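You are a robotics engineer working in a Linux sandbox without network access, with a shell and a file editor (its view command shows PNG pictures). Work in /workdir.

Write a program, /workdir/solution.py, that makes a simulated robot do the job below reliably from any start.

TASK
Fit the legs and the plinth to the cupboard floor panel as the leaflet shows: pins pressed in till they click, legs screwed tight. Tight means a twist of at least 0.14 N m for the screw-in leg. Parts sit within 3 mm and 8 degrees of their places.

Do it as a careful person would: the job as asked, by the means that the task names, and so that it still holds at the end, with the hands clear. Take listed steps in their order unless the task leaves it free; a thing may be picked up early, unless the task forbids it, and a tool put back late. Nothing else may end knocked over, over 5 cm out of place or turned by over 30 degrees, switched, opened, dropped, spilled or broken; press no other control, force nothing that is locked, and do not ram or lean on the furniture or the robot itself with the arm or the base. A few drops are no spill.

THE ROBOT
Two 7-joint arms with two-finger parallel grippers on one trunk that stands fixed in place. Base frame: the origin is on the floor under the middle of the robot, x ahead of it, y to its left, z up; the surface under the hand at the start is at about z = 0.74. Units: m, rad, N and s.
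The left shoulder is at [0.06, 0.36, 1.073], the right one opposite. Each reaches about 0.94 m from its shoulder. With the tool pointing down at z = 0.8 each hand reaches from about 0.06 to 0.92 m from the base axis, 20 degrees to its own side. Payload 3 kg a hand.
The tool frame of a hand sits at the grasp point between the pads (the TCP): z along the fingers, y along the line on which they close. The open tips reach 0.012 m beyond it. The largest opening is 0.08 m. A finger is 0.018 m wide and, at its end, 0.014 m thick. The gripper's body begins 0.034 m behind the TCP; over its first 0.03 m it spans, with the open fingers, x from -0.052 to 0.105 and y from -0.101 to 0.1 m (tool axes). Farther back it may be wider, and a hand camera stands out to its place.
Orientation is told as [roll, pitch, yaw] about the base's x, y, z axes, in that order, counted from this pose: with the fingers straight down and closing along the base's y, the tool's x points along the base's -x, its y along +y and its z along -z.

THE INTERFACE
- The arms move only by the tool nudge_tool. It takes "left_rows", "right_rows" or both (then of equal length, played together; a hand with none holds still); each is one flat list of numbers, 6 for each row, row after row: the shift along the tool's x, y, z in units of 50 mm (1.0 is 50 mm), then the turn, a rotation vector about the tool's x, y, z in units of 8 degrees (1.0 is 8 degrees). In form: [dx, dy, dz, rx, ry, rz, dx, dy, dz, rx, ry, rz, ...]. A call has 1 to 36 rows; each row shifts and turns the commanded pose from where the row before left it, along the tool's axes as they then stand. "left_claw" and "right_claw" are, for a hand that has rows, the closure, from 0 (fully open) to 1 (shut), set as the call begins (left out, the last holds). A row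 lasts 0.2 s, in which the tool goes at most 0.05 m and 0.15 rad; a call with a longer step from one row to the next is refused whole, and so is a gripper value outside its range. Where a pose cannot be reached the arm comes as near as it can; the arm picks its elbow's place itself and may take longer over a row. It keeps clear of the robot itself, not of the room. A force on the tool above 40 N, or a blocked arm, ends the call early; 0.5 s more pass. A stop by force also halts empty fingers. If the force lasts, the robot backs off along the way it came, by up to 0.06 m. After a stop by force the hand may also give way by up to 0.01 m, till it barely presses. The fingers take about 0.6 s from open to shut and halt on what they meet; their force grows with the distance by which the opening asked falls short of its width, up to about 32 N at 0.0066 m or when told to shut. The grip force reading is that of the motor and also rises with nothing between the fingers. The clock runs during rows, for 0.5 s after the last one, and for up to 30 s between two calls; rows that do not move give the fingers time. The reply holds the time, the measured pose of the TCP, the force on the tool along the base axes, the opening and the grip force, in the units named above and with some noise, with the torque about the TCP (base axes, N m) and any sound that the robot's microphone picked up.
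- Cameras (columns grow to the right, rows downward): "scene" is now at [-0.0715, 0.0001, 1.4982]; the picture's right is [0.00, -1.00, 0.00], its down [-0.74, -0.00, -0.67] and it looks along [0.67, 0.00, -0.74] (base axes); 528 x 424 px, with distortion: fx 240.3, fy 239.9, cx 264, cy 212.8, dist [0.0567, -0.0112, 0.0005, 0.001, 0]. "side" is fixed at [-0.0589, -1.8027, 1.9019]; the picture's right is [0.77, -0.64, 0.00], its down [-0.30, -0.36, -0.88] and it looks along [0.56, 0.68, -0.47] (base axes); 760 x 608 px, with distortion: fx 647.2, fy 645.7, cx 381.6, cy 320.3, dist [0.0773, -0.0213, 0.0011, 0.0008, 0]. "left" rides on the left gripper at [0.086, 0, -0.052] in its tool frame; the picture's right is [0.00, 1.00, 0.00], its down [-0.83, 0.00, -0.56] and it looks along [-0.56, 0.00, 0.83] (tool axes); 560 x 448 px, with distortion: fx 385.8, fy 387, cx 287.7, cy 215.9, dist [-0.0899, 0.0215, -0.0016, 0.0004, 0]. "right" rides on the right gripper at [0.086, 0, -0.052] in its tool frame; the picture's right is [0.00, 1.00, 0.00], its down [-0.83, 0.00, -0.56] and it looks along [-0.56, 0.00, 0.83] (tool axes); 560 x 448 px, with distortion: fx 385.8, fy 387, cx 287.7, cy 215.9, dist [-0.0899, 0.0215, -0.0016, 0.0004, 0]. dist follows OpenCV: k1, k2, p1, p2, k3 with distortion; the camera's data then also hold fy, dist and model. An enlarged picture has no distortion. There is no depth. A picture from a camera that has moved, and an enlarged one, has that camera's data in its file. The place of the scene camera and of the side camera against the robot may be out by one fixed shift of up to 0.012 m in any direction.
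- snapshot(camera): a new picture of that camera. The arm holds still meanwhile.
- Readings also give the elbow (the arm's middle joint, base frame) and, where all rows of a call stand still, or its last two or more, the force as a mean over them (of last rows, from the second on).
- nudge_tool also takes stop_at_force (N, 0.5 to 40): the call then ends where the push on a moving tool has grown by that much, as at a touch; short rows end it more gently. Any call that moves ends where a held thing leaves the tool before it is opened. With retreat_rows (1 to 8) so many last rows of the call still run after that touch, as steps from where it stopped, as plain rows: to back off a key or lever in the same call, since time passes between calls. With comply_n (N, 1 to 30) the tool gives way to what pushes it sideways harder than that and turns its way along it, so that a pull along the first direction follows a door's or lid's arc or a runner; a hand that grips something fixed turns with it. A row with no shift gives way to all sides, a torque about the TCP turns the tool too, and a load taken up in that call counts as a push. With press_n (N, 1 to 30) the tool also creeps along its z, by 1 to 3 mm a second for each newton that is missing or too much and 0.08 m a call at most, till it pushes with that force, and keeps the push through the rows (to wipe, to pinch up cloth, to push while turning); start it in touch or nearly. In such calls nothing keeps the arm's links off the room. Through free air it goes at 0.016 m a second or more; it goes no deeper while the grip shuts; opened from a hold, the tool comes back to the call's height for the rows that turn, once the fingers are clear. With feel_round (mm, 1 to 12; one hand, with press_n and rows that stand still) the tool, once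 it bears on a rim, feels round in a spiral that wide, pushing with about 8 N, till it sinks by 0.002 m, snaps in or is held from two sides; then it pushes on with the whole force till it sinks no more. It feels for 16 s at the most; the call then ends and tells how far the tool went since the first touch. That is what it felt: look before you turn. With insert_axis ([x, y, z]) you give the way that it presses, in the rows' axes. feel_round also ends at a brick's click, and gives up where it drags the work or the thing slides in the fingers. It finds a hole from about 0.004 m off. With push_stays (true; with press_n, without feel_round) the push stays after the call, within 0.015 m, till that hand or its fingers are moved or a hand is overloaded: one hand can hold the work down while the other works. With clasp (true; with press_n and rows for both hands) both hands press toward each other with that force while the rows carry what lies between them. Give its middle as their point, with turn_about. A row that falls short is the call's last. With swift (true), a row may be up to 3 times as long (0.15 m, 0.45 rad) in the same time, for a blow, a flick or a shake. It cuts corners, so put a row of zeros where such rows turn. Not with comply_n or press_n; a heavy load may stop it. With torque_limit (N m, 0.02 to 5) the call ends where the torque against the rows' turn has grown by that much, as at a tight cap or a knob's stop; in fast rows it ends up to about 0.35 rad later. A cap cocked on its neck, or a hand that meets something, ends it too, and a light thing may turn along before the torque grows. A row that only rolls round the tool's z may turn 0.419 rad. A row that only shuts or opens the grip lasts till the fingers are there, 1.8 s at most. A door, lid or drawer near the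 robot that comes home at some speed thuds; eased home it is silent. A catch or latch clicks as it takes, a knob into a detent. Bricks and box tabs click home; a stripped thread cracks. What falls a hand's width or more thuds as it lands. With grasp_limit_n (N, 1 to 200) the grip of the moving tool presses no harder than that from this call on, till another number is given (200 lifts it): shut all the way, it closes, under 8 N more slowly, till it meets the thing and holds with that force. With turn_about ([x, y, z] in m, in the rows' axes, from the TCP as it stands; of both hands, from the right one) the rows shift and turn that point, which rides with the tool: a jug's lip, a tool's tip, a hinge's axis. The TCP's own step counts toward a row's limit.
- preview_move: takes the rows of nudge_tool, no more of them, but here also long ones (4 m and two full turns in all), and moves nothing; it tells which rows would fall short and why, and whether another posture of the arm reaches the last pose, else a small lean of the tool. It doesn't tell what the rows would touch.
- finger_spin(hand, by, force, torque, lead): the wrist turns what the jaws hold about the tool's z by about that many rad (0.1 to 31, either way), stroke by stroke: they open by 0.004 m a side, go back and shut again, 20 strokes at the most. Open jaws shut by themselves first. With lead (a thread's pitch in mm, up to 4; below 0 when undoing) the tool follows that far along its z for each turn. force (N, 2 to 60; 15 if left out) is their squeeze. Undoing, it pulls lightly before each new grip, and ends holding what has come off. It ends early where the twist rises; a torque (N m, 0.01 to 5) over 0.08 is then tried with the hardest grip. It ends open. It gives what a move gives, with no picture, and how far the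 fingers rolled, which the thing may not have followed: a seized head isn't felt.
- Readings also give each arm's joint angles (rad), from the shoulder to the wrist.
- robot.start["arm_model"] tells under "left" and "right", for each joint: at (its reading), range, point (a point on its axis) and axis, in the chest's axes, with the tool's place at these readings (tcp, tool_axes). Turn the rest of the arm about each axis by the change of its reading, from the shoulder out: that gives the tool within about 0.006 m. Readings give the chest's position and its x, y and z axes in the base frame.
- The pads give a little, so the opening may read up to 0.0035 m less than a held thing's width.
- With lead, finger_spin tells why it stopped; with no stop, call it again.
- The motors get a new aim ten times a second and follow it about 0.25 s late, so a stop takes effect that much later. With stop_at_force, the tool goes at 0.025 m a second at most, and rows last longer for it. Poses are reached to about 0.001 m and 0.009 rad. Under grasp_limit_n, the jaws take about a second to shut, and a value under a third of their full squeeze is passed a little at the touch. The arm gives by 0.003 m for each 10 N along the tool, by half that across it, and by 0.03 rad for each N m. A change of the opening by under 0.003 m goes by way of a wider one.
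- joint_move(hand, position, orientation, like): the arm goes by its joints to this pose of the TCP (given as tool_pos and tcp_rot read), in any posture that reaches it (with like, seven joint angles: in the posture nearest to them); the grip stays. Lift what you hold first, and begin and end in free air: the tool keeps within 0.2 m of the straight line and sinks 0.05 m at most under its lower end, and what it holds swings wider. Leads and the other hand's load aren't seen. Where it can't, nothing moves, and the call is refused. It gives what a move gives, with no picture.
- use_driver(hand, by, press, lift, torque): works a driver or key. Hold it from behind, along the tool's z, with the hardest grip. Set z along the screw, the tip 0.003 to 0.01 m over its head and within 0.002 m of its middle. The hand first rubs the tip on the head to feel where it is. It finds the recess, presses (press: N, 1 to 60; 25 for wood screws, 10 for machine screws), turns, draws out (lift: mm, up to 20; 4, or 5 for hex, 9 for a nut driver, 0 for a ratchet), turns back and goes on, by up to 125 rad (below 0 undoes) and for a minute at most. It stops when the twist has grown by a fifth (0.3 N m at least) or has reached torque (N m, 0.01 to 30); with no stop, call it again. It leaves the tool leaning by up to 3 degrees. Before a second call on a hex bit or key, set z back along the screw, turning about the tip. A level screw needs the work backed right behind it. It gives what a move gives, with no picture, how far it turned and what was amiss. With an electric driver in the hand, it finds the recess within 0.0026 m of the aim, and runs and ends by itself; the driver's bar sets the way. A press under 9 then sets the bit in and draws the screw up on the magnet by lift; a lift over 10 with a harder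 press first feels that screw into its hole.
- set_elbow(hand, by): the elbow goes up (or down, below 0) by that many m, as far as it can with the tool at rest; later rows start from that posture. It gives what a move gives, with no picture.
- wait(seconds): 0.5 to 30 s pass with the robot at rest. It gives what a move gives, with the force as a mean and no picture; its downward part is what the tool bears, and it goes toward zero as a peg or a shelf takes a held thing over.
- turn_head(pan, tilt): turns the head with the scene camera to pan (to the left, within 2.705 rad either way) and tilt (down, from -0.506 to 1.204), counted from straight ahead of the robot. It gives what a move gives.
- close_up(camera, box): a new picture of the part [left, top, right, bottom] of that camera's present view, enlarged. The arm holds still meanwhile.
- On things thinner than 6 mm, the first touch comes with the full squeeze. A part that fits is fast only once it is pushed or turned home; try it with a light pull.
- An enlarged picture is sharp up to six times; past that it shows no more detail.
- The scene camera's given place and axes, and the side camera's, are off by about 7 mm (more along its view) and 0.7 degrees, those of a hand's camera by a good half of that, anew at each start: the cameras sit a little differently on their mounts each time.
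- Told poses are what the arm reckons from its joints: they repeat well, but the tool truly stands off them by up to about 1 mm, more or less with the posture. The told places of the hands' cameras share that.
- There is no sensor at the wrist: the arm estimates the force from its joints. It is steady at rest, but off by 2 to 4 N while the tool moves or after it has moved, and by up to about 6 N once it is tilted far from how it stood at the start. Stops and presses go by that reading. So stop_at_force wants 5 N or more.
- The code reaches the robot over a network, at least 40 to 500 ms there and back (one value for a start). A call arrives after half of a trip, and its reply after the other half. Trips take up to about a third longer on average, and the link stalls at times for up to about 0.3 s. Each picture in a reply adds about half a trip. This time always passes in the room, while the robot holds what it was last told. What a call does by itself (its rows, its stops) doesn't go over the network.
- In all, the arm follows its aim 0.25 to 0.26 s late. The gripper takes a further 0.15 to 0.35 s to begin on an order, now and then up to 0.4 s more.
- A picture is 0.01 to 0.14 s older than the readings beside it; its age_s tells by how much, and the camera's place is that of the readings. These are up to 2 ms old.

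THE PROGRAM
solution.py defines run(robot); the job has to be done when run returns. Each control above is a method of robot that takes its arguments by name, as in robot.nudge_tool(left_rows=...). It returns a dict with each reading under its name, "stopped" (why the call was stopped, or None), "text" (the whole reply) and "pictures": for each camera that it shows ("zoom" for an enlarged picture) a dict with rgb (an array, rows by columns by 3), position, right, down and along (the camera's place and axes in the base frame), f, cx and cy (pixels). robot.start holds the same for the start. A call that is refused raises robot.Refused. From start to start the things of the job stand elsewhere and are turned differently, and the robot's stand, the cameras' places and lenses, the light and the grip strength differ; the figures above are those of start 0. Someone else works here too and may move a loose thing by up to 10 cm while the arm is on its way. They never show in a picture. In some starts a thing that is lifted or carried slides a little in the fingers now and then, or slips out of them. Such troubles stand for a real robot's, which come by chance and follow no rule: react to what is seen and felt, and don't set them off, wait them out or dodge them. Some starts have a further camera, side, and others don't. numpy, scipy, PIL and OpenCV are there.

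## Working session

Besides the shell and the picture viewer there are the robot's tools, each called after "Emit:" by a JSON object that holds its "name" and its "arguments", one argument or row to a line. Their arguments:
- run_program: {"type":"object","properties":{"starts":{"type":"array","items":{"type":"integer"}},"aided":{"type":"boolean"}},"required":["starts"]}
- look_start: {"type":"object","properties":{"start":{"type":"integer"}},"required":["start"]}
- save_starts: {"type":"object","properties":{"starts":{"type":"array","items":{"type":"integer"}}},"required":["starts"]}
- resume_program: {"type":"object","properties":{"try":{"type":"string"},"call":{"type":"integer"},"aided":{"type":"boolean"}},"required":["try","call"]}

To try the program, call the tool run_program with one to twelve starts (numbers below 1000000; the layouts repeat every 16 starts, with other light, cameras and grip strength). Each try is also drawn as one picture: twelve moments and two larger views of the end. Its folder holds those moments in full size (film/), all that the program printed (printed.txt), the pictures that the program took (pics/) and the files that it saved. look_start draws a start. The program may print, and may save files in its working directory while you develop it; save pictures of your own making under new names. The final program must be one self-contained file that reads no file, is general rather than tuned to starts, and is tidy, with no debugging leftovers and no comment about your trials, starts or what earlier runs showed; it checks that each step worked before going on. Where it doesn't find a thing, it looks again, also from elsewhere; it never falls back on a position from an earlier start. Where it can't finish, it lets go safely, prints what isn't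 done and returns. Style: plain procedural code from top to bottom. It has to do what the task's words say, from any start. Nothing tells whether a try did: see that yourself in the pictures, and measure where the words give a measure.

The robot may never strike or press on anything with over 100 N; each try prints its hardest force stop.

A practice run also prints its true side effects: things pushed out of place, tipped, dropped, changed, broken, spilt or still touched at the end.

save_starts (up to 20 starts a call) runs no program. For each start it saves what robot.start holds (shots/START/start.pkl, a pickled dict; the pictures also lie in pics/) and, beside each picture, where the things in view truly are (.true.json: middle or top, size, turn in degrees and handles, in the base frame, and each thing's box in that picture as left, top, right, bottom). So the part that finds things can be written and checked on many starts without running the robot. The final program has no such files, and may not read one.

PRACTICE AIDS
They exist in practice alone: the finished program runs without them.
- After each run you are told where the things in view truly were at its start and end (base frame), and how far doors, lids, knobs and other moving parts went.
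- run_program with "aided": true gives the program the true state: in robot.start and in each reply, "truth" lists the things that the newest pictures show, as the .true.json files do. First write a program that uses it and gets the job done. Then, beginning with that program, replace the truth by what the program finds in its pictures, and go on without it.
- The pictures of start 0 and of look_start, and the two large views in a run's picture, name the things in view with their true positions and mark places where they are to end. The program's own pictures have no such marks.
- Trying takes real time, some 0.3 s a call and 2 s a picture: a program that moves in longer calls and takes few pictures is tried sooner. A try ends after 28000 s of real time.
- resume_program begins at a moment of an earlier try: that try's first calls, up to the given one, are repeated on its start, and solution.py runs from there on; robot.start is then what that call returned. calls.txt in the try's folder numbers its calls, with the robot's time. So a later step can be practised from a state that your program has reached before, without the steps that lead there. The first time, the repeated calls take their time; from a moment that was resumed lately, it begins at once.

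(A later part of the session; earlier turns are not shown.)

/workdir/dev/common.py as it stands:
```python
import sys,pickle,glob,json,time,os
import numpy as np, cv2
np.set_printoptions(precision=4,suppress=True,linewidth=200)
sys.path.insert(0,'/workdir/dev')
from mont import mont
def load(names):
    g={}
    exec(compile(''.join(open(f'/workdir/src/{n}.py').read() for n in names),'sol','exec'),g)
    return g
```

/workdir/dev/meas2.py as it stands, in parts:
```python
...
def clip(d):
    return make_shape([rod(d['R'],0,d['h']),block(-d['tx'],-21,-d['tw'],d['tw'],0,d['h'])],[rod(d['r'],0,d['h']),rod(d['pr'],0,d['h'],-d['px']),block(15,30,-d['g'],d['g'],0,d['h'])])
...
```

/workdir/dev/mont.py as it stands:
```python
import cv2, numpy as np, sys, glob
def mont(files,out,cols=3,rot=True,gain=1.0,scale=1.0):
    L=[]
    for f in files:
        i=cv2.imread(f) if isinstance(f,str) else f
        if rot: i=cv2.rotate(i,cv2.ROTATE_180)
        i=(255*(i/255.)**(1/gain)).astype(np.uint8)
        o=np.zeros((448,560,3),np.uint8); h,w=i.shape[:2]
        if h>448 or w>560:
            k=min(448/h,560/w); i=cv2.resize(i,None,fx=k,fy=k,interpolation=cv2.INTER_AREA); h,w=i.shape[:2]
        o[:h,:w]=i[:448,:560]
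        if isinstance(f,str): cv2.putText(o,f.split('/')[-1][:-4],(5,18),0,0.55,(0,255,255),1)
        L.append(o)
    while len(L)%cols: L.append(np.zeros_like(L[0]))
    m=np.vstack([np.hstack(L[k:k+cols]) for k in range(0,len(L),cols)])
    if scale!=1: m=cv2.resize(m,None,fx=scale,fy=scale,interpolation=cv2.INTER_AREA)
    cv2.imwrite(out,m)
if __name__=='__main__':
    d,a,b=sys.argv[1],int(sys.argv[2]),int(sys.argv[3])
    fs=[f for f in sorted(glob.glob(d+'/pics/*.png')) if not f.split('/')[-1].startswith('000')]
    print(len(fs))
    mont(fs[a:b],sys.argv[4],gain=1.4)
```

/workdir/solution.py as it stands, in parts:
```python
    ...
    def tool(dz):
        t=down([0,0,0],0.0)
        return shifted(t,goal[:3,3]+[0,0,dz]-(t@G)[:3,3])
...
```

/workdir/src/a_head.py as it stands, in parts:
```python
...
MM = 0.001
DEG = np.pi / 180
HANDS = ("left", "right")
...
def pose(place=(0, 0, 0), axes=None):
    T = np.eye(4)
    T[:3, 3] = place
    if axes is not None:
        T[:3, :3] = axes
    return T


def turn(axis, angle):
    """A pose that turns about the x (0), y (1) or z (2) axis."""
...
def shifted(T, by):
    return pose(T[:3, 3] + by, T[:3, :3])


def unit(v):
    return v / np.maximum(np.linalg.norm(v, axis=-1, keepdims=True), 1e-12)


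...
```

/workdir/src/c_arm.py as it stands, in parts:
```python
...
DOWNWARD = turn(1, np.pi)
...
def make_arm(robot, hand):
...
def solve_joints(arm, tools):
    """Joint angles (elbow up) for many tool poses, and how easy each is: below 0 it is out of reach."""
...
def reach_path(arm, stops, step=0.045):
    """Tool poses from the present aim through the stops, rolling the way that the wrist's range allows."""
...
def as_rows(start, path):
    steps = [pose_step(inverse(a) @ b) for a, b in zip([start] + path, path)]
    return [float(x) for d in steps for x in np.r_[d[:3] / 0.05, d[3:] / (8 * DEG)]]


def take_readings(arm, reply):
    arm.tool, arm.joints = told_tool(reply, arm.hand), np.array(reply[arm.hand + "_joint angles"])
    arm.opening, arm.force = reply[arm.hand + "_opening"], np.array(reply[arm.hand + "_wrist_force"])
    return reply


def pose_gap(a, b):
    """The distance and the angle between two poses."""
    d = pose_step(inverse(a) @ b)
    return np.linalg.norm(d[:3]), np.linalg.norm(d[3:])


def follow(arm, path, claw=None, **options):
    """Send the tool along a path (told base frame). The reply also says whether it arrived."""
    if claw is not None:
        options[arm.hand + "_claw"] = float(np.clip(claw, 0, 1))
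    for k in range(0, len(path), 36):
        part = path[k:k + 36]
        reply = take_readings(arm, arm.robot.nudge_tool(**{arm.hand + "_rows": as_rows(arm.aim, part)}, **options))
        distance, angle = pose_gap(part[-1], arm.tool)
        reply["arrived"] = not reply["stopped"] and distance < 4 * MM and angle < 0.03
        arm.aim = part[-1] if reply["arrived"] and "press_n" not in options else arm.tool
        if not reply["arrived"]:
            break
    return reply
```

View /workdir/v/scenes.png

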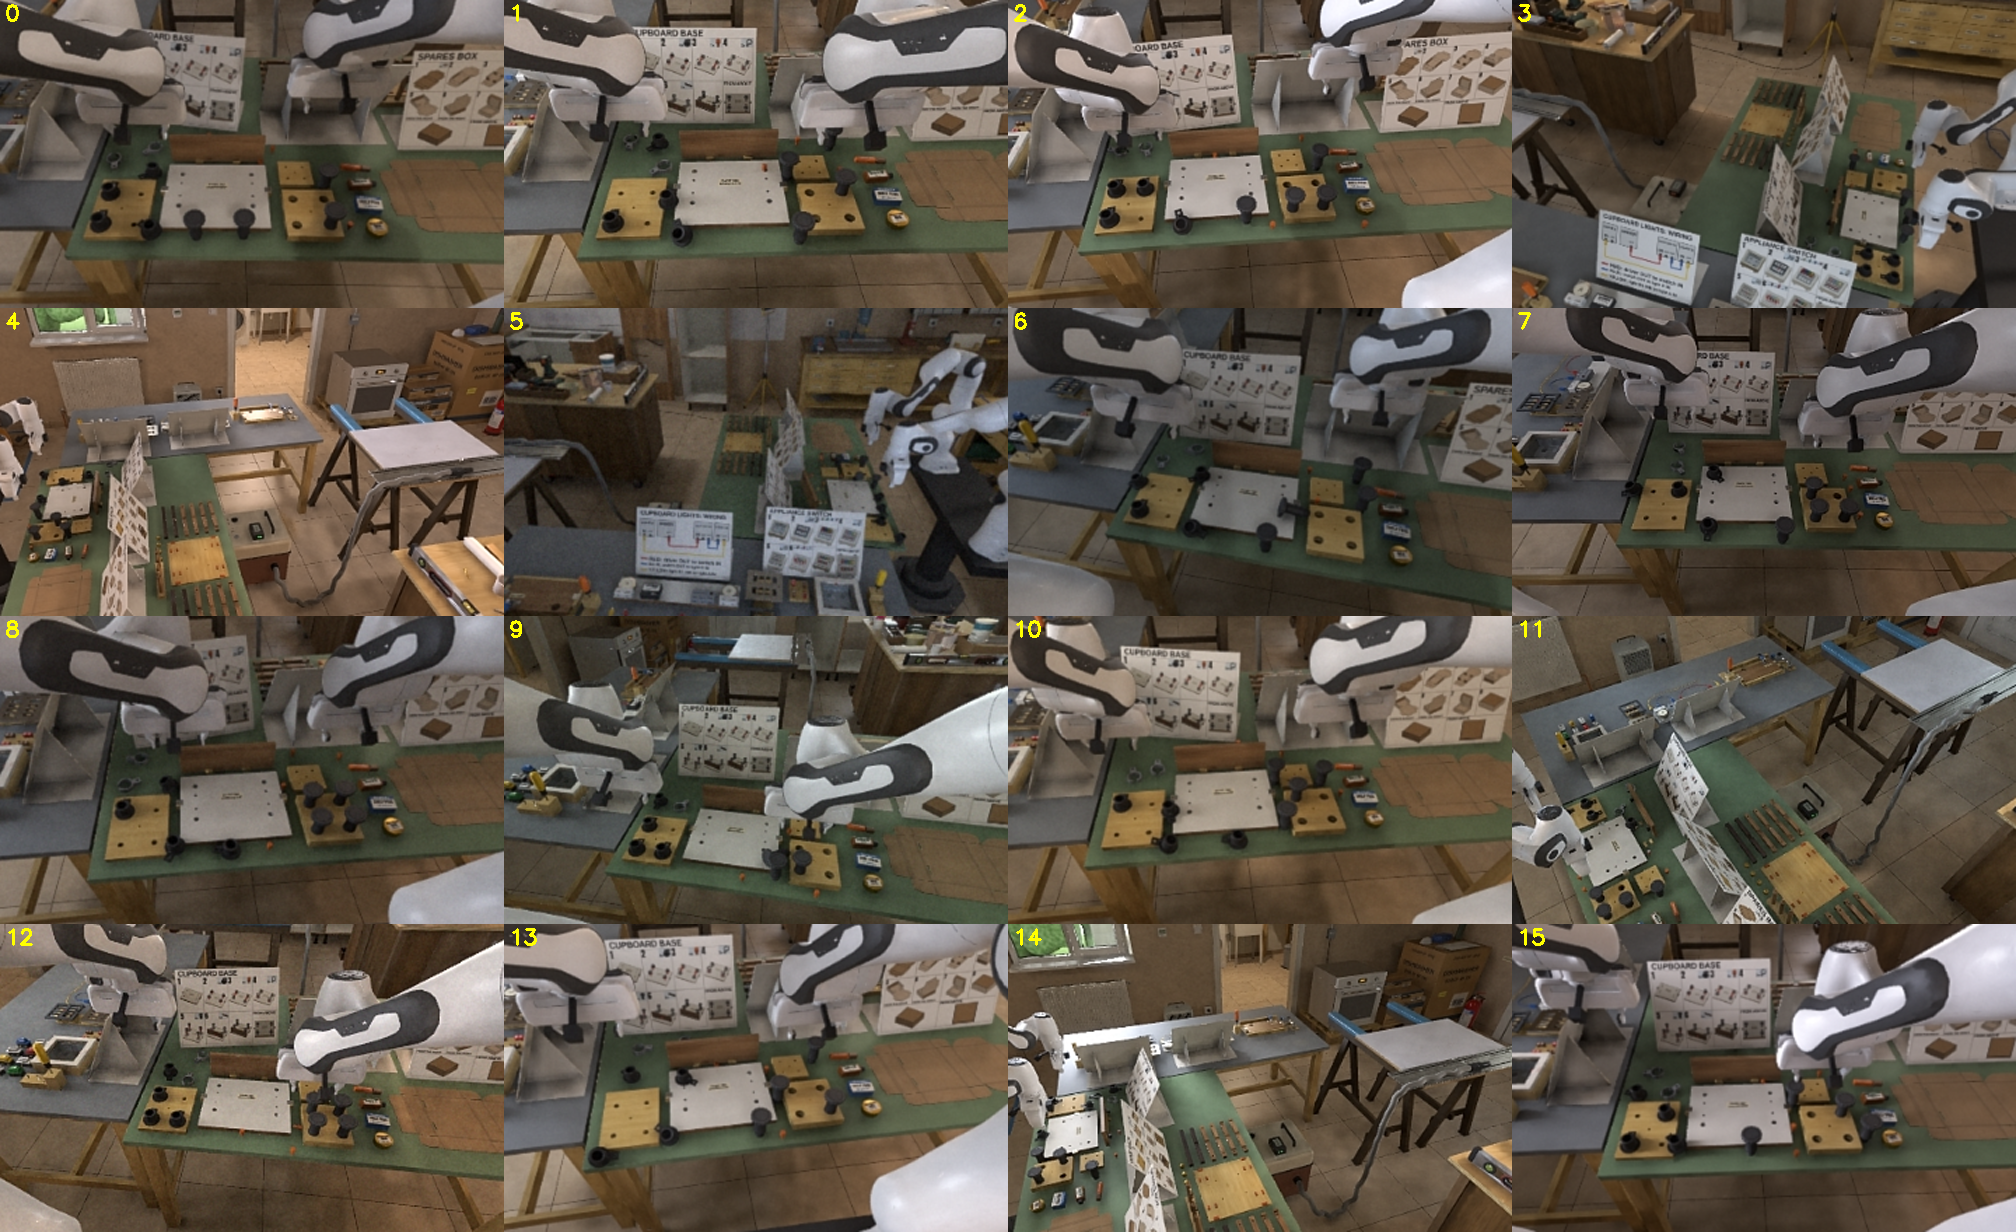

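```bash
cd /workdir && python - <<'E'
import re
s=open('src/c_arm.py').read()
i=s.index('def follow(')
s=s[:i]+'''def follow(arm, path, claw=None, **options):
    """Send the tool along a path (told base frame) and keep track of the pose that the robot is left aiming at."""
    if claw is not None:
        options[arm.hand + "_claw"] = float(np.clip(claw, 0, 1))
    for k in range(0, len(path), 36):
        part = path[k:k + 36]
        reply = take_readings(arm, arm.robot.nudge_tool(**{arm.hand + "_rows": as_rows(arm.aim, part)}, **options))
        if "now the measured one" in reply["text"]:
            arm.aim = arm.tool
        elif reply["stopped"]:
            way = unit(part[-1][:3, 3] - arm.aim[:3, 3])
            nearest = min([arm.aim] + part, key=lambda T: pose_gap(T, arm.tool)[0])
            arm.aim = shifted(nearest, way * (way @ (arm.tool[:3, 3] - nearest[:3, 3])))
        else:
            arm.aim = part[-1]
            continue
        break
    return reply


'''
open('src/c_arm.py','w').write(s)
E
cat > dev/survey.py <<'E'
import pickle,time
PANELS={0:(747,30),1:(797,-20),2:(747,30),3:(797,-20),4:(747,-70),5:(797,30),6:(747,130),7:(747,-20),8:(697,-70),9:(797,130),10:(797,-20),11:(747,130),12:(847,30),13:(747,-70),14:(747,30),15:(747,-20)}
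def which(robot):
    for s in range(16):
        st=pickle.load(open(f'/workdir/shots/{s}/start.pkl','rb'))
        if np.allclose(st['left_tool_pos'],robot.start['left_tool_pos'],atol=0.002) and np.allclose(st['right_tool_pos'],robot.start['right_tool_pos'],atol=0.002): return s
def view_tool(arm,target,distance,yaw,lean):
    T=turn(2,yaw)@turn(1,0.594-lean)@DOWNWARD
    c=T@arm.lens
    return shifted(T,np.array(target)-distance*c[:3,2]-c[:3,3])
def run(robot):
    s=which(robot);P=np.array([PANELS[s][0]*MM-0.155,PANELS[s][1]*MM,0.758]);log=[];t0=time.time()
    arms=[make_arm(robot,h) for h in HANDS]
    def park(a): follow(a,reach_path(a,[pose([0.35,0.42 if a.hand=='left' else -0.42,1.05])@DOWNWARD]))
    def look(a,target,d,yaw,lean,tag):
        c=[(abs(dy)+2*abs(dl),view_tool(a,target,d,yaw+dy,lean+dl)) for dy in np.arange(-12,12)*15*DEG for dl in (0,-0.15,0.15,0.3)]
        c.sort(key=lambda k:k[0]);e=solve_joints(a,np.array([k[1] for k in c]))[1]
        i=int(np.argmax(e>0.15));T=c[i][1]
        r=follow(a,reach_path(a,[T]),claw=0)
        z=robot.close_up(camera=a.hand,box=[0,0,560,448]);p=z['pictures']['zoom']
        log.append(dict(tag=tag,hand=a.hand,pic=p,tool=a.tool,truth=z.get('truth')))
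        if r['stopped'] or pose_gap(T,a.tool)[0]>0.003 or c[i][0]>0: print(s,a.hand,tag,round(c[i][0],2),np.round(pose_gap(T,a.tool),4),r['stopped'])
    park(arms[1])
    for a,sg in zip(arms,(1,-1)):
        look(a,[0.6,sg*0.06,0.758],0.42,-sg*100*DEG,0,'over')
        for k,y in enumerate((-160,-90,0,90) if sg>0 else (90,0,-90,-160)): look(a,P,0.31,y*DEG,0.594,'cal%d'%y)
        if sg>0: look(a,P+[-0.13,0,0],0.33,0,0,'near')
        else: look(a,P+[0.2,0,0],0.33,-160*DEG,0,'far')
        look(a,P+[0.15,sg*0.27,0],0.35,-130*DEG,0,'farside')
        look(a,P+[-0.09,sg*0.27,0],0.35,-50*DEG,0,'nearside')
        park(a)
    pickle.dump(dict(start=s,log=log),open('survey.pkl','wb'));print('took',time.time()-t0,log[0]['pic']['rgb'].shape,log[0]['pic']['f'])
E
cat src/a_head.py src/b_shape.py src/c_arm.py src/d_edge.py dev/survey.py > solution.py
```

```text
(no output)
```

Emit:
{"name": "run_program", "arguments": {
  "starts": [0,5],
  "aided": true
}}

```text
start 0: the program ran to its end; ended at 77 s after 36 calls; force stops 0; side effects: none; picture: runs/008_start0/film.png
truly, at the start (base frame, m): leg socket middle [0.475, 0.336, 0.767], turned -86.0 degrees; leg socket middle [0.448, 0.205, 0.768], turned -38.0 degrees; leg socket middle [0.583, 0.334, 0.767], turned -93.0 degrees; leg socket middle [0.657, 0.234, 0.764], turned 33.0 degrees; grey ring clip middle [0.718, 0.361, 0.747], turned -75.0 degrees; grey ring clip middle [0.778, 0.248, 0.747], turned -137.0 degrees; short oak plinth middle [0.747, 0.03, 0.789], turned -90.0 degrees; orange locking pin middle [0.713, -0.109, 0.747], turned -94.0 degrees; orange locking pin middle [0.835, 0.063, 0.754], turned 147.0 degrees; orange locking pin middle [0.465, -0.33, 0.754], turned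 150.0 degrees; orange locking pin middle [0.773, -0.15, 0.754], turned 134.0 degrees; screw-in leg middle [0.439, -0.046, 0.784], turned -172.0 degrees; screw-in leg middle [0.46, -0.275, 0.789], turned -90.0 degrees; screw-in leg middle [0.435, 0.079, 0.784], turned 5.0 degrees; screw-in leg middle [0.608, -0.288, 0.784], turned 81.0 degrees; oil bottle middle [0.62, -0.403, 0.753], turned -86.0 degrees
truly, at the end (base frame, m): leg socket middle [0.475, 0.336, 0.767], turned -86.0 degrees; leg socket middle [0.448, 0.205, 0.768], turned -38.0 degrees; leg socket middle [0.583, 0.334, 0.767], turned -93.0 degrees; leg socket middle [0.657, 0.234, 0.764], turned 33.0 degrees; grey ring clip middle [0.718, 0.361, 0.747], turned -75.0 degrees; grey ring clip middle [0.778, 0.248, 0.747], turned -137.0 degrees; short oak plinth middle [0.747, 0.03, 0.789], turned -90.0 degrees; orange locking pin middle [0.713, -0.109, 0.747], turned -94.0 degrees; orange locking pin middle [0.835, 0.063, 0.754], turned 147.0 degrees; orange locking pin middle [0.465, -0.33, 0.754], turned 150.0 degrees; orange locking pin middle [0.773, -0.15, 0.754], turned 134.0 degrees; screw-in leg middle [0.439, -0.046, 0.784], turned -172.0 degrees; screw-in leg middle [0.46, -0.275, 0.789], turned -90.0 degrees; screw-in leg middle [0.435, 0.079, 0.784], turned 5.0 degrees; screw-in leg middle [0.608, -0.288, 0.784], turned 81.0 degrees; repair wax middle [0.46, -0.4, 0.751], turned -82.0 degrees
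0 left cal90 0.52 [0.0005 0.0071] None
0 right cal-90 0.79 [0.0001 0.0023] None
took 50.154048204422 (445, 560, 3) 357.5

start 5: the program ran to its end; ended at 76 s after 36 calls; force stops 0; side effects: none; picture: runs/008_start5/film.png
truly, at the start (base frame, m): leg socket middle [0.454, 0.366, 0.761], turned -8.0 degrees; leg socket middle [0.525, 0.247, 0.767], turned -95.0 degrees; leg socket middle [0.48, 0.144, 0.762], turned 49.0 degrees; leg socket middle [0.481, 0.04, 0.765], turned -47.0 degrees; grey ring clip middle [0.811, 0.36, 0.747], turned -80.0 degrees; grey ring clip middle [0.736, 0.256, 0.747], turned 17.0 degrees; short oak plinth middle [0.86, 0.051, 0.789], turned 100.0 degrees; orange locking pin middle [0.746, -0.272, 0.754], turned -120.0 degrees; orange locking pin middle [0.771, -0.075, 0.754], turned 132.0 degrees; orange locking pin middle [0.654, -0.162, 0.754], turned -146.0 degrees; orange locking pin middle [0.835, -0.175, 0.747], turned -81.0 degrees; screw-in leg middle [0.57, -0.123, 0.781], turned -151.0 degrees; screw-in leg middle [0.51, -0.275, 0.789], turned -90.0 degrees; screw-in leg middle [0.477, -0.079, 0.784], turned -97.0 degrees; screw-in leg middle [0.656, -0.286, 0.784], turned 52.0 degrees; peg carton middle [0.59, -0.4, 0.753], turned -95.0 degrees
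truly, at the end (base frame, m): leg socket middle [0.454, 0.366, 0.761], turned -8.0 degrees; leg socket middle [0.525, 0.247, 0.767], turned -95.0 degrees; leg socket middle [0.48, 0.144, 0.762], turned 49.0 degrees; leg socket middle [0.481, 0.04, 0.765], turned -47.0 degrees; grey ring clip middle [0.811, 0.36, 0.747], turned -80.0 degrees; grey ring clip middle [0.736, 0.256, 0.747], turned 17.0 degrees; short oak plinth middle [0.86, 0.051, 0.789], turned 100.0 degrees; orange locking pin middle [0.746, -0.272, 0.754], turned -120.0 degrees; orange locking pin middle [0.771, -0.075, 0.754], turned 132.0 degrees; orange locking pin middle [0.654, -0.162, 0.754], turned -146.0 degrees; orange locking pin middle [0.835, -0.175, 0.747], turned -81.0 degrees; screw-in leg middle [0.57, -0.123, 0.781], turned -151.0 degrees; screw-in leg middle [0.51, -0.275, 0.789], turned -90.0 degrees; screw-in leg middle [0.477, -0.079, 0.784], turned -97.0 degrees; screw-in leg middle [0.656, -0.286, 0.784], turned 52.0 degrees; repair wax middle [0.51, -0.4, 0.751], turned -82.0 degrees
5 left cal90 0.52 [0.0008 0.0075] None
5 right cal-90 0.52 [0.0008 0.0101] None
5 right farside 0.26 [0.0008 0.0021] None
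took 51.24562072753906 (445, 560, 3) 357.5
```

```bash
cd /workdir && python - <<'E'
import sys;sys.path.insert(0,'dev')
from common import *
d=pickle.load(open('runs/008_start5/survey.pkl','rb'))
mont([e['pic']['rgb'][...,::-1].copy() for e in d['log']],'v/a.png',cols=4,rot=False,gain=1.3,scale=0.85)
print([e['tag'] for e in d['log']])
E
```

```text
['over', 'cal-160', 'cal-90', 'cal0', 'cal90', 'near', 'farside', 'nearside', 'over', 'cal90', 'cal0', 'cal-90', 'cal-160', 'far', 'farside', 'nearside']
```

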